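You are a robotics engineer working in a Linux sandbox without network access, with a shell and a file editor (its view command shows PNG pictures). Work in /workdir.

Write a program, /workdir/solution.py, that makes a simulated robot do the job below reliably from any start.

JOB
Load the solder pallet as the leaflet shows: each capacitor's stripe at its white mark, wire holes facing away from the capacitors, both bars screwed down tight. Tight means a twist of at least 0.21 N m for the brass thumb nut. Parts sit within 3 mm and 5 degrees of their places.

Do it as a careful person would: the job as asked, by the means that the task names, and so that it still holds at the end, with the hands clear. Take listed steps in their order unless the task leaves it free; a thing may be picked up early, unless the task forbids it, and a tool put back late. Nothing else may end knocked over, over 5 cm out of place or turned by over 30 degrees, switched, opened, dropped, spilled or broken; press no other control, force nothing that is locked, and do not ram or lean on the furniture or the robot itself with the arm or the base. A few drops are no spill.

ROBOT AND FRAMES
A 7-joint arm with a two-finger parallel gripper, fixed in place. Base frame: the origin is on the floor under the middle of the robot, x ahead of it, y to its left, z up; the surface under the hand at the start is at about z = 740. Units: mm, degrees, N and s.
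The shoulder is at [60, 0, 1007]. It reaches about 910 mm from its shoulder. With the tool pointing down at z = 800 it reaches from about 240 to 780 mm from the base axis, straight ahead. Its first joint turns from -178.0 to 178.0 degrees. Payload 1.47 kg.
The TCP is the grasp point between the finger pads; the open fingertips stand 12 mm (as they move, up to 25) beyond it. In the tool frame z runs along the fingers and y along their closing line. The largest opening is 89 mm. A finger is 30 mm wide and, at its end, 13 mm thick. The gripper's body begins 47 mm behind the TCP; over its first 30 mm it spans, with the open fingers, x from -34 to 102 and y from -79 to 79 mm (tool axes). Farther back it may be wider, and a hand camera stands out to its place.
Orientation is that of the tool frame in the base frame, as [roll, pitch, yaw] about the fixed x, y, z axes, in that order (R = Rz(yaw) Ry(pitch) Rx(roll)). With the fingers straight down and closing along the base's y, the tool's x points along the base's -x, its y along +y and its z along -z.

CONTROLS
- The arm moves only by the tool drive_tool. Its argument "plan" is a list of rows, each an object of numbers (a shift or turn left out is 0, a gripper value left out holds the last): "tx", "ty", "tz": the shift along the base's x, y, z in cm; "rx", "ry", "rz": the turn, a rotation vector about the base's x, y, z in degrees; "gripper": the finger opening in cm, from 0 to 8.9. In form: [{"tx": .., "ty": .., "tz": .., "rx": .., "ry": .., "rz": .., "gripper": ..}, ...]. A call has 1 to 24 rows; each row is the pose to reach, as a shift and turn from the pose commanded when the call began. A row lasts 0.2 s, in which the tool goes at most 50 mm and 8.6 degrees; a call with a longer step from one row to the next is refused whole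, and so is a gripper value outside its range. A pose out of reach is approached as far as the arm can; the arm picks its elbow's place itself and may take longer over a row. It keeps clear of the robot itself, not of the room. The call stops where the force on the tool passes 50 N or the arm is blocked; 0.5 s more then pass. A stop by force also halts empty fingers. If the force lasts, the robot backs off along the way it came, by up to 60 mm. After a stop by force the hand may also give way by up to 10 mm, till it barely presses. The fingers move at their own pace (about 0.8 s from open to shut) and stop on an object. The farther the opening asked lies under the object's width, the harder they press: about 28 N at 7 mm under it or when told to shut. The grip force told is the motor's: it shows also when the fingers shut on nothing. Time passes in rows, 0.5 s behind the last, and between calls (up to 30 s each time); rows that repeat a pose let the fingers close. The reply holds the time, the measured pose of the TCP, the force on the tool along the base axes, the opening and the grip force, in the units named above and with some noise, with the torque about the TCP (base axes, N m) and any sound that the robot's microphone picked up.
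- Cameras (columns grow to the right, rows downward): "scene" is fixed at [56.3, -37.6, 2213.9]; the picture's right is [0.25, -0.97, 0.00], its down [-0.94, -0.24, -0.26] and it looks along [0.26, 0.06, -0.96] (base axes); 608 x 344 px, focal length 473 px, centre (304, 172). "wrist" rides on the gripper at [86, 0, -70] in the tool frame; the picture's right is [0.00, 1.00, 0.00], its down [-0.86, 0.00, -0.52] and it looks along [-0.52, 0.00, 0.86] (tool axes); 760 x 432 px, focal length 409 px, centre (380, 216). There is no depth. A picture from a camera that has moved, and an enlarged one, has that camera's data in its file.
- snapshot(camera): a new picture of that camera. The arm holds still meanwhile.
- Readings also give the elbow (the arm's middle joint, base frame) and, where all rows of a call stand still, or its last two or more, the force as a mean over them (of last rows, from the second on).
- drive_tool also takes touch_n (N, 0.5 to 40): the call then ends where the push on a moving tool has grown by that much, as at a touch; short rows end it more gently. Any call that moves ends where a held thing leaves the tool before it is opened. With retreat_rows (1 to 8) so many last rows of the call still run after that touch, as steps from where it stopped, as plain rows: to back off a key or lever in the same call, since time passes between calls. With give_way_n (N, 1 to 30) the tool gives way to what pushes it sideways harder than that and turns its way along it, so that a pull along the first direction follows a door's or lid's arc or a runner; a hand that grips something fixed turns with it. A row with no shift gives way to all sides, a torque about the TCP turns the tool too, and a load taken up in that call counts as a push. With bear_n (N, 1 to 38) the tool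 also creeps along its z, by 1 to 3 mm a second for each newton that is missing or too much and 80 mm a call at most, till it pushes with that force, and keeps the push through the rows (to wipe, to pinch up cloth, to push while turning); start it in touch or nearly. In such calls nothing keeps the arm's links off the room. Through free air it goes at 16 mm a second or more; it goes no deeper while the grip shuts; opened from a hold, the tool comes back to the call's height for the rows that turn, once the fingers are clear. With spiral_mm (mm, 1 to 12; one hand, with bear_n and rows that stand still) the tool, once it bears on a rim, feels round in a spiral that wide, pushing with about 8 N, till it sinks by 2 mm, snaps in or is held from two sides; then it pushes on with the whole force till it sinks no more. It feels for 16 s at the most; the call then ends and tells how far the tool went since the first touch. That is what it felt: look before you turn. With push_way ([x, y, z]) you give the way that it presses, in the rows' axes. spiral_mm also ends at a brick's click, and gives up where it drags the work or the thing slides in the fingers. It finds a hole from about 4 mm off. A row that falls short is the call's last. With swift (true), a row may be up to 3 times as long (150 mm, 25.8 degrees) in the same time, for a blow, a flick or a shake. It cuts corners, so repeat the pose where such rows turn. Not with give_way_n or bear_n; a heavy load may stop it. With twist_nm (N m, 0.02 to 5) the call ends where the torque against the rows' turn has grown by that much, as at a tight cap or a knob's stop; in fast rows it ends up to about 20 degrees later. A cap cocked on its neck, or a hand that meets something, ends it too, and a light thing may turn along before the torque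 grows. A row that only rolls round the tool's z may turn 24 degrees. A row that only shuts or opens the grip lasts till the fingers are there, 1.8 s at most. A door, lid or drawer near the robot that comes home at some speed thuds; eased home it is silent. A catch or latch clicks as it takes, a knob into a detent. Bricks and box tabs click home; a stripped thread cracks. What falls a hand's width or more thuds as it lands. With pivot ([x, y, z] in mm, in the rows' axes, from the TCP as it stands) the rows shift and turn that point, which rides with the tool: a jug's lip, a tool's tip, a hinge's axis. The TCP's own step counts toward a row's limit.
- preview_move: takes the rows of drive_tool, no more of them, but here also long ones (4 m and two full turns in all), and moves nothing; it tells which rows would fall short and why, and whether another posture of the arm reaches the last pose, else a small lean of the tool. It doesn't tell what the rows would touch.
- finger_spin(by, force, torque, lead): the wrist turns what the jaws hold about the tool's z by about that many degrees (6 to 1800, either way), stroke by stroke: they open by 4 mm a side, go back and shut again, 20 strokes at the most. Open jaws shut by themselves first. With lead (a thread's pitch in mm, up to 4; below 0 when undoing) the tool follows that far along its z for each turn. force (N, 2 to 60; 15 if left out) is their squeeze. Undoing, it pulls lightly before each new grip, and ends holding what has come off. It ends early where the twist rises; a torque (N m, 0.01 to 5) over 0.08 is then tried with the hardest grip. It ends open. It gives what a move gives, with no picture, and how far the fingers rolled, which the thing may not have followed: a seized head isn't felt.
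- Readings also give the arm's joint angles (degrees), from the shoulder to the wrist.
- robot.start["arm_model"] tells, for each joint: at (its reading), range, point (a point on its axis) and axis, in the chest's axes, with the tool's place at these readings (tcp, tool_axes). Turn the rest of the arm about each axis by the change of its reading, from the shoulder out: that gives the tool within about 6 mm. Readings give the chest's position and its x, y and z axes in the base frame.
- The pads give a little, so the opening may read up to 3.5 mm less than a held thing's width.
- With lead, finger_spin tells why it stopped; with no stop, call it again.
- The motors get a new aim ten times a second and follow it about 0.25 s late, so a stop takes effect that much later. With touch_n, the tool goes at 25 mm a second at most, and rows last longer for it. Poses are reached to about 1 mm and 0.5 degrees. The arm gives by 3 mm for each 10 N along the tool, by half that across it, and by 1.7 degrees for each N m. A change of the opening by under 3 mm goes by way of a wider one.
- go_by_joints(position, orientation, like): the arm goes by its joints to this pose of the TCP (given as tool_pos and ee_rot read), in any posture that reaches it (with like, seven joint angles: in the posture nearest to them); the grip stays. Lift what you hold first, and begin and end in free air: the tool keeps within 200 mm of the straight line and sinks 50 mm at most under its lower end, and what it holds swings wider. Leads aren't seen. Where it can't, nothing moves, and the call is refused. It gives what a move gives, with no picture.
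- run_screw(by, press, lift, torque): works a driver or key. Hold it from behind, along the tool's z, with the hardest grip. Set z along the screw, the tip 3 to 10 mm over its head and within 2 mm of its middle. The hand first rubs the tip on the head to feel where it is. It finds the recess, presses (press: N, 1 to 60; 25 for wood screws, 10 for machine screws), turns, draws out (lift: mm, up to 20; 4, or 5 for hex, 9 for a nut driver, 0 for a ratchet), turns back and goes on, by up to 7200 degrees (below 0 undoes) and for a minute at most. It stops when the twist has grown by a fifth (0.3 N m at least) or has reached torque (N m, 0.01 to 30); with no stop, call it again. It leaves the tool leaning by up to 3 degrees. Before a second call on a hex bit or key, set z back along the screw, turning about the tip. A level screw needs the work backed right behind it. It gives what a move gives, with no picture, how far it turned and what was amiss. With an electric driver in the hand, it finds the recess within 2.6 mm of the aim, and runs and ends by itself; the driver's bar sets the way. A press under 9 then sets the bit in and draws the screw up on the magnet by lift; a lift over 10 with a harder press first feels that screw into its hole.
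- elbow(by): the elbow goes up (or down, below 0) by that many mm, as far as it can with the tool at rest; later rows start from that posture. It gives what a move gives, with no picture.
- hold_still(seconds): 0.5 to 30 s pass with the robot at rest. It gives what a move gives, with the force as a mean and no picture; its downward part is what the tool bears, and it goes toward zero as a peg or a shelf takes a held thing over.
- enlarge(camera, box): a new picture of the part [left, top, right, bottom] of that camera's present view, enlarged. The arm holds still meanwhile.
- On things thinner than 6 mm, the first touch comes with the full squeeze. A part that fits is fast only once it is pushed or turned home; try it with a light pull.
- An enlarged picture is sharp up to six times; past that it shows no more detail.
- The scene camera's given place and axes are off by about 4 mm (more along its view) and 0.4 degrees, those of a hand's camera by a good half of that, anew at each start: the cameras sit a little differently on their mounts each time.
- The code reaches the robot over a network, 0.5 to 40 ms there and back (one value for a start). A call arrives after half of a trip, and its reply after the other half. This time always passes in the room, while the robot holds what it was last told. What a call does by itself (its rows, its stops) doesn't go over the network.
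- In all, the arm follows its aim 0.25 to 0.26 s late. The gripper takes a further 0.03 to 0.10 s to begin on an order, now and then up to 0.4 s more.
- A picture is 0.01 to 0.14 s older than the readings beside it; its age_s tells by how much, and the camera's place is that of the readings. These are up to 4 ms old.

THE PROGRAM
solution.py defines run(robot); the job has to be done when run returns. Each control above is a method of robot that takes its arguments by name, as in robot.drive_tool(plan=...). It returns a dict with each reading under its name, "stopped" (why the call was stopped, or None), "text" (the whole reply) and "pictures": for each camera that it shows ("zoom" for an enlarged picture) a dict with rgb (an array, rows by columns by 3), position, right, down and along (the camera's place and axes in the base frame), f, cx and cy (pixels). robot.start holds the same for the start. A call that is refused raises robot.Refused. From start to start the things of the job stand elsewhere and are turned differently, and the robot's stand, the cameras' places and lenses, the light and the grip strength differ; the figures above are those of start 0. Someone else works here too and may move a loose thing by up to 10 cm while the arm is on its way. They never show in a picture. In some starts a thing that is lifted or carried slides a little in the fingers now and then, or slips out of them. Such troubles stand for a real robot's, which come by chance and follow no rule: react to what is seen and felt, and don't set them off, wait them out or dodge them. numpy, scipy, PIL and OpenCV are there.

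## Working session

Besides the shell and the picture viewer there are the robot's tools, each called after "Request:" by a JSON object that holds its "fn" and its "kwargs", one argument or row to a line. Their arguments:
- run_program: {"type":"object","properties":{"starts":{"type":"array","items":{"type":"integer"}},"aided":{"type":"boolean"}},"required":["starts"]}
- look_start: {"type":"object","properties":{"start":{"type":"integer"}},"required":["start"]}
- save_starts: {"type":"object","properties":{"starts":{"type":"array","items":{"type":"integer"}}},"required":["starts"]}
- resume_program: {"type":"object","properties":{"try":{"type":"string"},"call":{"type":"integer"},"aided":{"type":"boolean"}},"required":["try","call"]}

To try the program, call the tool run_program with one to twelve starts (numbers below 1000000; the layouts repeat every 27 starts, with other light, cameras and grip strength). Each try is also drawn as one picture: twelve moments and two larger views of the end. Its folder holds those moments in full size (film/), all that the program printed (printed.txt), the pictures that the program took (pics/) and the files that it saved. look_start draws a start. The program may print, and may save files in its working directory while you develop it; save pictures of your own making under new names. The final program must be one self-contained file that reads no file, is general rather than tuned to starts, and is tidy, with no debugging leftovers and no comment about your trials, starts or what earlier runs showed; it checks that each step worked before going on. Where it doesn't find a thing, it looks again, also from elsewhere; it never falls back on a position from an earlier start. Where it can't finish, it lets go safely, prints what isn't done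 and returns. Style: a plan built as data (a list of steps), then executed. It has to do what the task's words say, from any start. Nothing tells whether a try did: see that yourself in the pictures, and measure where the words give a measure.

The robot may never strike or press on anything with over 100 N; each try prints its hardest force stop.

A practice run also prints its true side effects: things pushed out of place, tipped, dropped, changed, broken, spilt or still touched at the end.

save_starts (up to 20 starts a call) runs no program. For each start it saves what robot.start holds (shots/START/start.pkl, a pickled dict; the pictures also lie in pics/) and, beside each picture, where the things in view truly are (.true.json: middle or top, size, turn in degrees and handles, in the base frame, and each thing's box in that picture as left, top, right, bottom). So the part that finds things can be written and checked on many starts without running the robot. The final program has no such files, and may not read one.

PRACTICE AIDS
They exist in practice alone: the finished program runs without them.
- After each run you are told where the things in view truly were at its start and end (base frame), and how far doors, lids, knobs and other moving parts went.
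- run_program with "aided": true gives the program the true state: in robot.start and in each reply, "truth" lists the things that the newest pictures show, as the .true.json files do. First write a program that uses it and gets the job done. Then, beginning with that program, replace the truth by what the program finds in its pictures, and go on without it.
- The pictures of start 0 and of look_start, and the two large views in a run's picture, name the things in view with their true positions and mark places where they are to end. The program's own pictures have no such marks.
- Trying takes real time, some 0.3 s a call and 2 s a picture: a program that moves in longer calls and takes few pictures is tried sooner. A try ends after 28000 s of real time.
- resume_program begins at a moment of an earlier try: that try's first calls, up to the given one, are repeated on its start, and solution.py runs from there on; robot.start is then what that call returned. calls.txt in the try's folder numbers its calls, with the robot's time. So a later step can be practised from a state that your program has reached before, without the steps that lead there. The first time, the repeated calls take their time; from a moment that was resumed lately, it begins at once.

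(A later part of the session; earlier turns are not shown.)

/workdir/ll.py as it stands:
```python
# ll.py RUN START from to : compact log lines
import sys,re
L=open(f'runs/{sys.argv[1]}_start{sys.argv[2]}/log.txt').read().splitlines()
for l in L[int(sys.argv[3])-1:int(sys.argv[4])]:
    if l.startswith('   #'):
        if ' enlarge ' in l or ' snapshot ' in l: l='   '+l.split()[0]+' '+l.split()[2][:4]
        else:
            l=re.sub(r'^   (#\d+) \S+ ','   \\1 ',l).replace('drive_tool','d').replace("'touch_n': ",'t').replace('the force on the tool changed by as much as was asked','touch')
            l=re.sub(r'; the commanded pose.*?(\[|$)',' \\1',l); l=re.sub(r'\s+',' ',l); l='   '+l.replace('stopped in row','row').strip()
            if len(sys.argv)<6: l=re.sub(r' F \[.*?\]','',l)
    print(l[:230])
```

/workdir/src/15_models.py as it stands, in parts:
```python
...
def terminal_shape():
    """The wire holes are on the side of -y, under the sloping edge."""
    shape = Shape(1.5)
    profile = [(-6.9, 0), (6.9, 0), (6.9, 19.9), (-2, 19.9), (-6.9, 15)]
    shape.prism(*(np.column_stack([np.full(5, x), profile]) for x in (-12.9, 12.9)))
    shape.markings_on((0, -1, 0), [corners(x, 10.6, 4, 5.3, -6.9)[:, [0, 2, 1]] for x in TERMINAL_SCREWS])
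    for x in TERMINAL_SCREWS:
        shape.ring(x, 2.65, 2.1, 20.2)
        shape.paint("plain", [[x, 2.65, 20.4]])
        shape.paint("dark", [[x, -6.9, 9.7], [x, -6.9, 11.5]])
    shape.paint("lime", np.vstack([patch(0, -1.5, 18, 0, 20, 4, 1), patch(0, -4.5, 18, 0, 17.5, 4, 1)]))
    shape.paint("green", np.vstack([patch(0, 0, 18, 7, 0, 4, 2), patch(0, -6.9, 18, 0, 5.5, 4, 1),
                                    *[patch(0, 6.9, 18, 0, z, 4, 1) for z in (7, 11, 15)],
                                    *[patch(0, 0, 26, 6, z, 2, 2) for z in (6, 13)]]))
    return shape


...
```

View /workdir/view/a89.png

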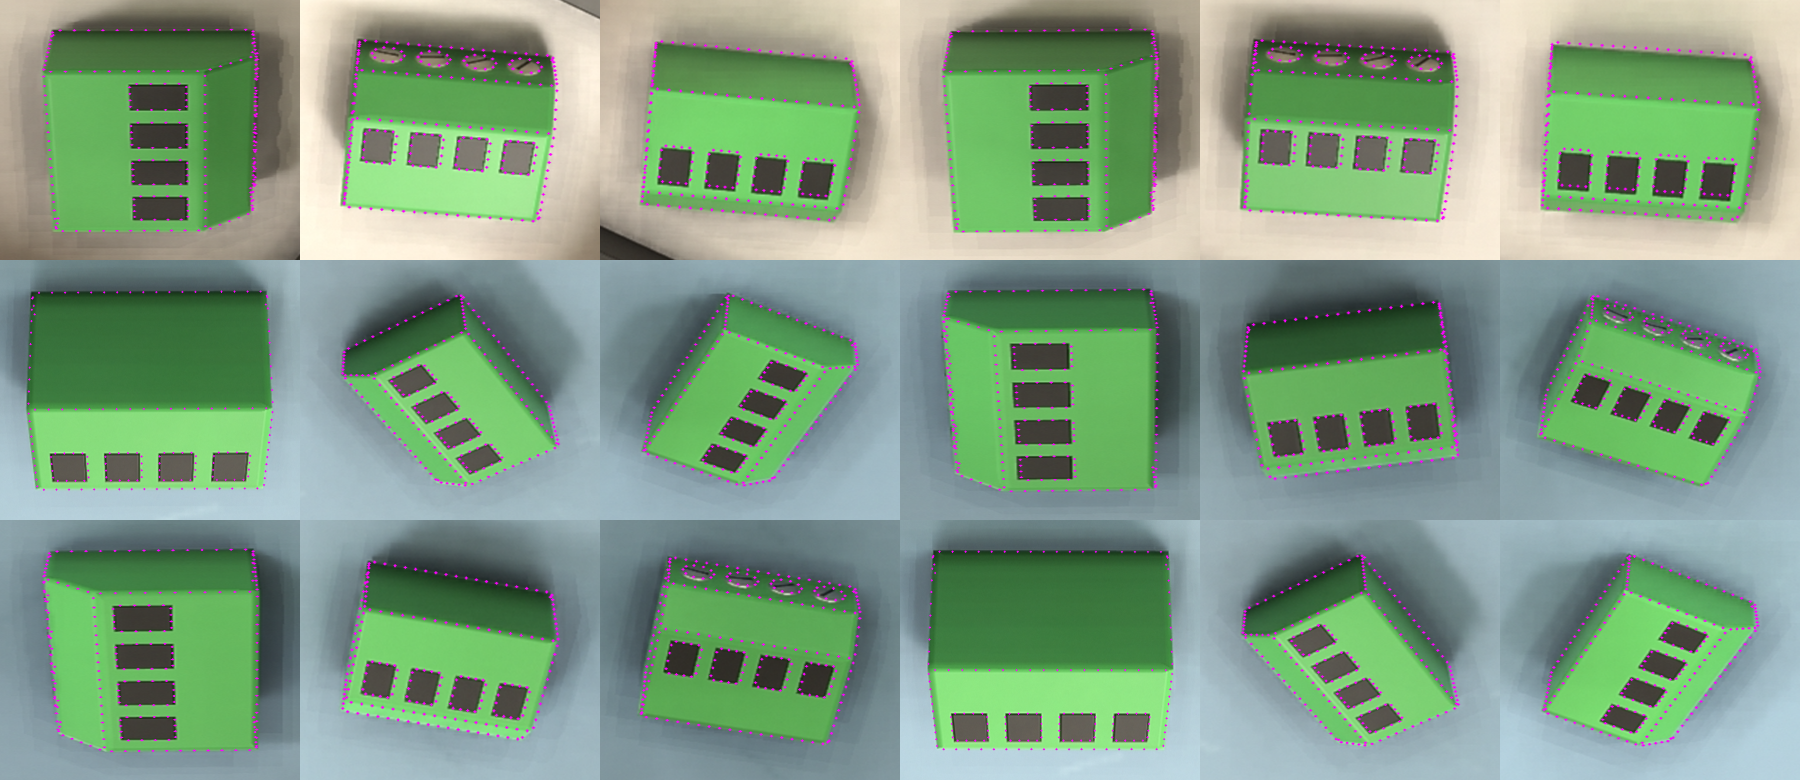

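```bash
cd /workdir && sed -i 's/corners(x, 10.6, 4, 5.3, -6.9)/corners(x, 10.6, 4, 5.3, -7.2)/' src/15_models.py && f(){ python ll.py 020 $1 $2 $3 | grep -v "^   #[0-9]* \(prev\|elb\|snap\)" | grep -v "follow" | cut -c1-150; echo; }; f 81 123 143; f 93 626 643; f 102 318 350 | grep -v " d "; f 91 1300 1330 | grep -v " d ";  f 91 1385 1420 | grep -v " d "
```

```text
  examine board 0.89 (371.3 -371.7 740.0 | -74.1 lean 0.0) free 0.00 (371.3 -371.8 739.6 | -74.1 lean 0.1)
  sits the near left pocket [ -50.   -459.99  -11.  ] [-0.    0.   15.92]
  move 0.41 26.20 (372.1 -374.6 776.1 | 105.9 lean 0.0) -> (421.3 85.3 787.1 | 90.0 lean 0.0)
   #71 d 8 (371.4 -374.7 795.3 | 105.6 lean 0.1) gap 33.80 q [ -44 19 -6 124 3 37 -158]
   #72 d 3 (371.9 -373.8 794.3 | 105.6 lean 0.1) gap 33.80 q [ -44 19 -6 124 3 37 -158]
   #73 d 3 (371.9 -373.9 794.4 | 105.6 lean 0.1) gap 33.80 q [ -44 19 -6 124 3 37 -158]
   #74 d 3 (371.9 -375.3 794.2 | 105.6 lean 0.1) gap 33.80 q [ -44 19 -6 124 3 37 -158]
   #75 d 3 (372.3 -374.1 794.6 | 105.6 lean 0.1) gap 33.80 q [ -44 19 -6 124 3 37 -158]
   #76 d 5 {t6} (371.6 -373.6 776.8 | 105.6 lean 0.3) gap 33.80 q [ -44 21 -6 125 4 35 -158]
   #77 d 2 (371.6 -373.7 776.9 | 105.6 lean 0.2) gap 17.80 q [ -44 21 -6 125 4 35 -158]
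   #78 d 2 (371.6 -373.7 776.9 | 105.6 lean 0.1) gap 34.00 q [ -44 21 -6 125 4 35 -158]
TROUBLE the fingers did not shut on the board
   #79 d 2 (372.8 -375.5 822.4 | 105.6 lean 0.1) gap 34.00 q [ -44 16 -6 123 2 42 -158]
   #80 d 24 (382.5 -345.8 924.6 | -50.1 lean 22.7) gap 88.70 q [-23 -1 -16 129 -30 48 32]
   #81 d 11 (383.9 -335.4 964.3 | -110.0 lean 31.3) gap 88.70 q [-22 -5 -12 128 -39 56 99]
   #83 d 23 (335.1 -378.3 964.7 | 10.1 lean 31.2) gap 88.70 q [ 1 -13 -64 130 24 49 -88]
  gone board (371.3 -371.7 740.0 | -74.1 lean 0.0)
  blob board [ 366. -445.] 0.89 (374.5 -468.1 740.0 | -74.6 lean 0.0)
  move 0.40 26.20 (496.3 -426.7 776.1 | 81.3 lean 0.0) -> (421.3 85.3 787.1 | 90.0 lean 0.0)

   #411 d 3 (700.4 190.6 787.6 | 105.9 lean 0.1) gap 21.90 q [ 8 52 14 71 -13 58 -83]
   #412 d 3 (699.8 191.5 789.1 | 105.9 lean 0.1) gap 21.90 q [ 8 52 14 71 -13 58 -83]
   #413 d 3 (699.7 189.7 789.0 | 105.9 lean 0.1) gap 21.90 q [ 7 52 14 71 -13 58 -83]
   #414 d 3 (700.4 190.6 787.9 | 105.9 lean 0.1) gap 21.90 q [ 8 52 14 71 -13 58 -83]
   #415 d 3 (700.1 190.7 789.5 | 105.9 lean 0.1) gap 21.90 q [ 8 52 14 71 -13 59 -83]
   #416 d 4 {t6} (699.5 190.0 773.0 | 105.9 lean 0.1) gap 21.90 q [ 8 53 14 72 -13 57 -83]
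   #417 d 2 (700.0 190.0 773.3 | 105.9 lean 0.1) gap 6.40 q [ 8 53 14 71 -13 57 -83]
   #418 d 2 (700.0 190.0 773.4 | 105.9 lean 0.1) gap 22.50 q [ 8 53 14 71 -13 57 -83]
TROUBLE the fingers did not shut on the terminal block
   #419 d 3 (703.2 192.4 821.6 | 105.9 lean 0.1) gap 22.50 q [ 8 50 14 68 -12 63 -83]
   #420 d 24 (662.1 211.4 967.2 | -43.5 lean 31.2) gap 88.90 q [ 48 27 -25 90 -22 56 81]
   #421 d 2 (662.2 211.5 967.1 | -43.4 lean 31.2) gap 88.90 q [ 48 27 -25 90 -22 56 81]
   #423 d 23 (683.7 152.2 963.7 | 76.4 lean 31.2) gap 88.90 q [ -5 27 12 89 29 57 -85]
  gone terminal block (699.7 190.7 740.0 | -74.5 lean 0.0)

  sits the near left board [ 0.66 -0.52 -0.  ] [-0.    0.   -0.12]
STEP put a black relay on the near right board cpu 72.47
  move 2.05 50 (461.7 429.2 776.9 | -41.9 lean 0.0) -> (420.5 -60.6 789.5 | 90.0 lean 0.0)
   #209 enla
  examine black relay 0.31 (460.9 429.1 740.0 | 138.0 lean 0.0) free -0.00 (460.8 429.3 739.6 | 137.9 lean 0.1)
   #211 enla
   #215 enla
  study black relay 0.55 (460.9 429.2 740.0 | 137.6 lean 0.0) free 0.56 (460.8 429.3 739.6 | 137.6 lean 0.5)
  sits the near right board [ 40.41 489.8  -12.6 ] [ 0.    0.   47.58]
  move 2.11 50 (460.9 429.2 776.9 | 137.6 lean 0.0) -> (420.5 -60.6 789.5 | -90.0 lean 0.0)
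TROUBLE the fingers did not shut on the black relay
  gone black relay (460.9 429.2 740.0 | 137.6 lean 0.0)
  blob black relay [532. 458.] 0.75 (522.8 452.3 740.0 | 139.2 lean 0.0)
  move 2.03 50 (522.8 452.3 776.9 | 139.2 lean 0.0) -> (420.5 -60.6 789.5 | -90.0 lean 0.0)

STEP put a thumb nut on the left stud cpu 280.19
  move 20.96 18.30 (316.7 121.3 788.0 | 87.3 lean 0.0) -> (480.0 -250.0 777.0 | -180.0 lean 0.0)
   #877 enla
  examine thumb nut 0.45 (323.9 128.6 764.7 | -90.1 lean 90.0) free 0.04 (323.8 128.8 764.8 | -90.0 lean 89.5)
   #879 enla
   #882 enla
  study thumb nut 0.17 (299.0 120.8 764.7 | 89.5 lean 90.0) free 0.19 (305.5 131.4 767.8 | 87.1 lean 61.4)
TROUBLE the thumb nut is not where it was seen
  blob thumb nut [264. 177.] 0.68 (264.2 178.6 740.0 | -0.0 lean 0.0)
  move 1.26 27.40 (264.2 178.6 772.1 | 15.0 lean 0.0) -> (427.0 226.8 833.7 | 135.0 lean 0.0)
   #890 enla
  examine thumb nut 0.84 (263.6 178.2 740.0 | -0.0 lean 0.0) free -0.00 (263.9 178.0 740.2 | 0.0 lean 1.1)
  sits the left stud [-163.46  -48.57  -61.6 ] [-0.  0.  0.]
  move 0.85 27.40 (263.6 178.2 772.1 | 15.0 lean 0.0) -> (427.0 226.8 833.7 | 135.0 lean 0.0)

   #936 enla
  in hand 0.83 [-0.47  0.09  0.25] [ 0. -0. -0.]
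   #940 enla
  hold 0.86 0.87 0.15 [ 0.06 -0.01 -0.2 ] [-0.   -0.46  0.  ] was [-0.91 -0.24 -0.35  2.85 -0.26  0.97  0.    0.06  0.33  0.09 -0.94 32.6 ]
  move 0.11 27.40 (470.4 -250.2 772.1 | 45.0 lean 0.0) -> (426.9 89.3 833.7 | -44.9 lean 0.0)
   #947 enla
  examine thumb nut 0.81 (471.3 -249.5 740.0 | -150.0 lean 0.0) free 0.00 (471.4 -249.5 739.8 | -150.0 lean 0.6)
  sits the right stud [  44.45 -338.82  -61.6 ] [-0.  0. -0.]
  move 0.00 27.40 (471.3 -249.5 772.1 | 45.0 lean 0.0) -> (426.9 89.3 833.7 | -44.9 lean 0.0)
   #952 enla
  in hand 0.94 [-0.33  0.09 -0.13] [ 0. -0. -0.]
   #955 enla
  hold 0.17 0.18 8.94 [-0.2   0.   11.97] [-0.   -0.09 -0.  ] was [-0.97 -0.26  0.   -2.04 -0.26  0.97 -0.    0.12 -0.   -0.   -1.   31.47]
  carrier 0.82 [-0.1   0.36] -0.02
```

```bash
cd /workdir && wc -l src/*.py
```

```text
    96 src/00_head.py
    16 src/05_debug.py
   124 src/10_shapes.py
   179 src/15_models.py
    30 src/17_colour.py
   273 src/20_vision.py
   286 src/25_scene.py
   173 src/30_arm.py
    54 src/32_eye.py
   177 src/35_grasp.py
    78 src/40_pilot.py
   145 src/42_scout.py
   170 src/44_hand.py
   176 src/46_work.py
    50 src/50_plan.py
  2027 total
```

```bash
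cd /workdir && cat src/46_work.py src/50_plan.py
```

```text
# ---------------------------------------------------------------- putting parts in their places

NUT_WIDTH, THREAD_START, THREAD_PITCH, TIGHTENING_NM = 27.4, 6.6, 1.0, 0.3


class Place:
    """Where a part belongs: at an offset on the board in another place, or on the pallet; rim is its depth."""

    def __init__(self, name, kind, carrier, offset, rim):
        self.name, self.kind, self.carrier, self.offset, self.rim = name, kind, carrier, offset, rim
        self.thing = None


class Work(Hand):
    """The steps of the job."""

    def carrier_of(self, place):
        """The shape and pose of what the place is on."""
        return (BOARDS.shape, place.carrier.thing.pose) if place.carrier else (PALLET, self.scene.fixtures[PALLET])

    def seats_of(self, place):
        """The poses in which a part is right in its place."""
        seat = self.carrier_of(place)[1] @ shift(*place.offset)
        return [seat @ turn("z", angle) for angle in range(0, 360, 30 if place.kind is NUTS else place.kind.period or 360)]

    def nearest_seat(self, place, pose):
        return min(self.seats_of(place), key=lambda seat: norm(turn_between(seat, pose)))

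    def sight_carrier(self, place):
        """Measures the board or pallet anew from here, so that the camera's errors cancel."""
        shape, pose = self.carrier_of(place)
        others = [body for body in self.scene.bodies(self.arm.tool[:3, 3]) if body[1] is not pose and body[0] is not PALLET]
        picture = self.eye.look()
        seen = refine(shape, pose, [picture], (1.5, 1.5, 0, 0, 0, 0.7), reach=1.8, others=others)
        edges = edge_agreement(shape, seen, [picture], others)
        log("  carrier", edges, (seen - pose)[:2, 3], turn_between(pose, seen)[2])  # debug
        if edges < FIRM:
            self.scene.follow(PALLET, [picture])
        elif place.carrier:
            place.carrier.thing.pose = seen
        else:
            self.scene.fixtures[PALLET] = seen

    def press_home(self, place, seat, with_spiral):
        """Lowers the held part from above its seat, feeling for the bottom; gives how high it stays."""
        arm, over_rim = self.arm, shift(z=place.rim + 1.5) @ seat @ inverse(self.hold.pose)

        def height():
            return (arm.tool @ self.hold.pose)[2, 3] - seat[2, 3]

        arm.move(shift(z=10) @ over_rim, rest=1)
        if not arm.feel(over_rim[:3, 3] - arm.tool[:3, 3], 6, 4):
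            arm.settle(over_rim)
            arm.feel(-(height() + 4) * UP, 5, 1.0)
        for force in (8, 12):
            if 0.7 < height() < place.rim - 0.8:
                arm.feel(-(height() + 5) * UP, force, 1.0)
        if with_spiral and abs(height() - place.rim) < 2:
            arm.drive([arm.tool] * 3, bear_n=9, spiral_mm=3)
        return height()

    def insert(self, place, seat):
        """Brings the held part into its place, and lets go of it there."""
        thing = self.hold.thing
        self.travel(shift(z=place.rim + 14) @ seat @ inverse(self.hold.pose))
        for attempt in range(6):
            self.check_hold(seat)
            self.sight_carrier(place)
            seat = self.nearest_seat(place, seat)
            if lean_of(seat @ inverse(self.hold.pose)) < 168:
                raise Trouble(f"the {thing.kind.name} has turned in the fingers")
            height = self.press_home(place, seat, with_spiral=attempt >= 2)
            log("  insert", attempt, "height", height, (self.arm.tool @ self.hold.pose - seat)[:2, 3], turn_between(seat, self.arm.tool @ self.hold.pose))  # debug
            if height < (2.8 if place.kind is NUTS else 1.5) and self.holds():  # the thread holds a nut that has sunk
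                self.let_go()
                thing.pose = seat
                return
            self.arm.move(shift(z=place.rim + 12 - height) @ self.arm.tool)
        raise Trouble(f"the {thing.kind.name} does not go into its place")

    def sits_in(self, thing, place):
        seat = self.nearest_seat(place, thing.pose)
        miss, twist = thing.pose[:3, 3] - seat[:3, 3], turn_between(seat, thing.pose) * [1, 1, place.kind is not NUTS]
        log("  sits", place.name, miss, twist)  # debug
        return norm(miss) < 2.2 and norm(twist) < 3.2

    def choose(self, kind):
        """The loose part of a kind to try next: first any that lies on the pallet, then the nearest plain one."""
        pallet = self.scene.fixtures[PALLET]
        self.seek(kind, sum(thing.seated for thing in self.scene.of_kind(kind)) + 1, pallet[:3, 3])
        loose = [thing for thing in self.scene.of_kind(kind) if not thing.seated]
        return min(loose, default=None, key=lambda thing: (
            3 * thing.failures - 10 * is_over(PALLET, pallet, thing.middle) + (lean_of(thing.pose) > 3)
            - min(thing.score, SURE) + norm(thing.middle - pallet[:3, 3]) / 2000))

    def advance(self, thing, place):
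        """Makes one move towards having a part in its place; tells whether it is seen to be there."""
        self.approach(thing, self.seats_of(place))
        if self.sits_in(thing, place):
            return True
        seats = self.seats_of(place)
        move = self.best_move(thing, seats)
        self.pick_up(thing, move.grasp)
        if not any(move.goal is seat for seat in seats):
            self.set_down(move.goal)
            return False
        self.insert(place, move.goal)
        self.examine(thing)
        return self.sits_in(thing, place)

    def fill(self, place):
        """Sees to it that a part is right in its place, whatever comes between."""
        thing, upset = place.thing, None
        if thing:
            thing.seated = False
        for _ in range(16):
            try:
                if upset is not None:
                    self.recover(upset)
                    thing = upset = None
                thing = thing or self.choose(place.kind)
                if thing is None:
                    break
                if self.advance(thing, place):
                    thing.seated, place.thing = True, thing
                    return
            except Trouble as trouble:
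                log("TROUBLE", trouble)  # debug
                upset = thing.middle if thing else self.arm.tool[:3, 3]
                if thing:
                    thing.failures += 1
        raise Trouble(f"no {place.kind.name} could be put on {place.name}")

    def inspect(self, places):
        for place in places:
            self.fill(place)

    def turn_nut(self, thing, angle):
        """Turns a nut on its stud by so much, or till it is tight; tells whether it came tight."""
        arm, position = self.arm, thing.pose[:3, 3] + (7 + fingertip(NUT_WIDTH)) * UP
        tool = inverse(thing.pose) @ tool_pose(position, bearing(outward(position)))
        self.take(thing, Grasp(tool, tool, NUT_WIDTH, 0))
        tight = False
        while angle > 0 and not tight:
            reply = arm.call("finger_spin", by=1080, force=15, torque=TIGHTENING_NM, lead=THREAD_PITCH)
            angle, tight = angle - max(reply.get("fingers rolled", 0), 360), "torque asked for" in (reply["stopped"] or "")
        arm.move(shift(z=HOVER) @ arm.tool, step=20)
        return tight

    def height_on_stud(self, place):
        """How far the nut under the hand stands above its bar."""
        thing, shape = place.thing, NUTS.shape
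        picture = self.eye.look_closely(carry(thing.pose, shape.vertices), 14)
        others, lowest = self.scene.bodies(thing.middle, thing), shift(z=-THREAD_START) @ self.seats_of(place)[0]
        poses = [refine(shape, shift(z=z) @ lowest, [picture], (0.3, 0.3, 3, 0, 0, 0), reach=1.5, others=others) for z in range(0, 8, 2)]
        edges, pose = best_of((edge_agreement(shape, pose, [picture], others), pose) for pose in poses)
        log("  nut", edges, (pose - lowest)[:3, 3])  # debug
        if edges < FIRM:
            raise Trouble("the thumb nut is not to be seen on its stud")
        thing.pose = pose
        return pose[2, 3] - lowest[2, 3]

    def tighten(self, place):
        """Turns a thumb nut down till it is tight, and sees that it stands on its bar."""
        for _ in range(3):
            try:
                tight = self.turn_nut(place.thing, 360 * (THREAD_START / THREAD_PITCH + 3))
                self.sight_carrier(place)
                if self.height_on_stud(place) < 2 and tight:
                    return
            except Trouble as trouble:
                log("TROUBLE", trouble)  # debug
                self.look_around(place.thing.middle)
        raise Trouble("the thumb nut does not come tight on its bar")


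# ---------------------------------------------------------------- the plan

Step = namedtuple("Step", "words action arguments")


def make_plan():
    """The steps in the leaflet's order."""
    names = ("far left", "far right", "near left", "near right")
    boards = [Place(f"the {name} pocket", BOARDS, None, (x, y, PLATE), 3.7) for name, (x, y) in zip(names, POCKETS)]
    fittings = (([BLUE_RELAYS, BLUE_RELAYS, BLACK_RELAYS, BLACK_RELAYS], RELAY_SEAT, 6.9),
                ([CAPACITORS] * 4, CAPACITOR_SEAT, 6.6),
                ([TERMINALS] * 4, TERMINAL_SEAT, 6.0))
    parts = [Place(f"the {name} board", kind, board, (*seat, BOARD), rim)
             for kinds, seat, rim in fittings for name, kind, board in zip(names, kinds, boards)]
    rows, nut_level = list(zip(("left", "right"), POST_ROWS)), POST + BAR + THREAD_START
    bars = [Place(f"the {side} posts", BARS, None, (x, 0, POST), STUD - POST) for side, x in rows]
    nuts = [Place(f"the {side} stud", NUTS, None, (x, 0, nut_level), STUD - nut_level) for side, x in rows]

    def filling(place):
        return Step(f"put a {place.kind.name} on {place.name}", Work.fill, (place,))

    def tightening(place):
        return Step(f"screw down the nut on {place.name}", Work.tighten, (place,))

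    return [Step("find the pallet", Work.find_pallet, ()),
            Step("find the parts", Work.survey, ()),
            *map(filling, boards + parts),
            Step("check the parts on the boards", Work.inspect, (parts,)),
            *map(filling, bars),
            *(step(nut) for nut in nuts for step in (filling, tightening)),
            Step("take the hand away", Work.withdraw, ())]


def run(robot):
    work, steps = Work(robot), make_plan()
    try:
        while steps:
            log("STEP", steps[0].words, "cpu", _time.process_time())  # debug
            steps[0].action(work, *steps[0].arguments)
            steps.pop(0)
    except Exception as reason:
        import traceback; log("FAILED", traceback.format_exc())  # debug
        print(f"Stopped: {reason}.")
        print("Not done: " + "; ".join(step.words for step in steps) + ".")
        try:
            work.withdraw()
        except Trouble as trouble:
            print(f"The hand is not clear: {trouble}.")
```

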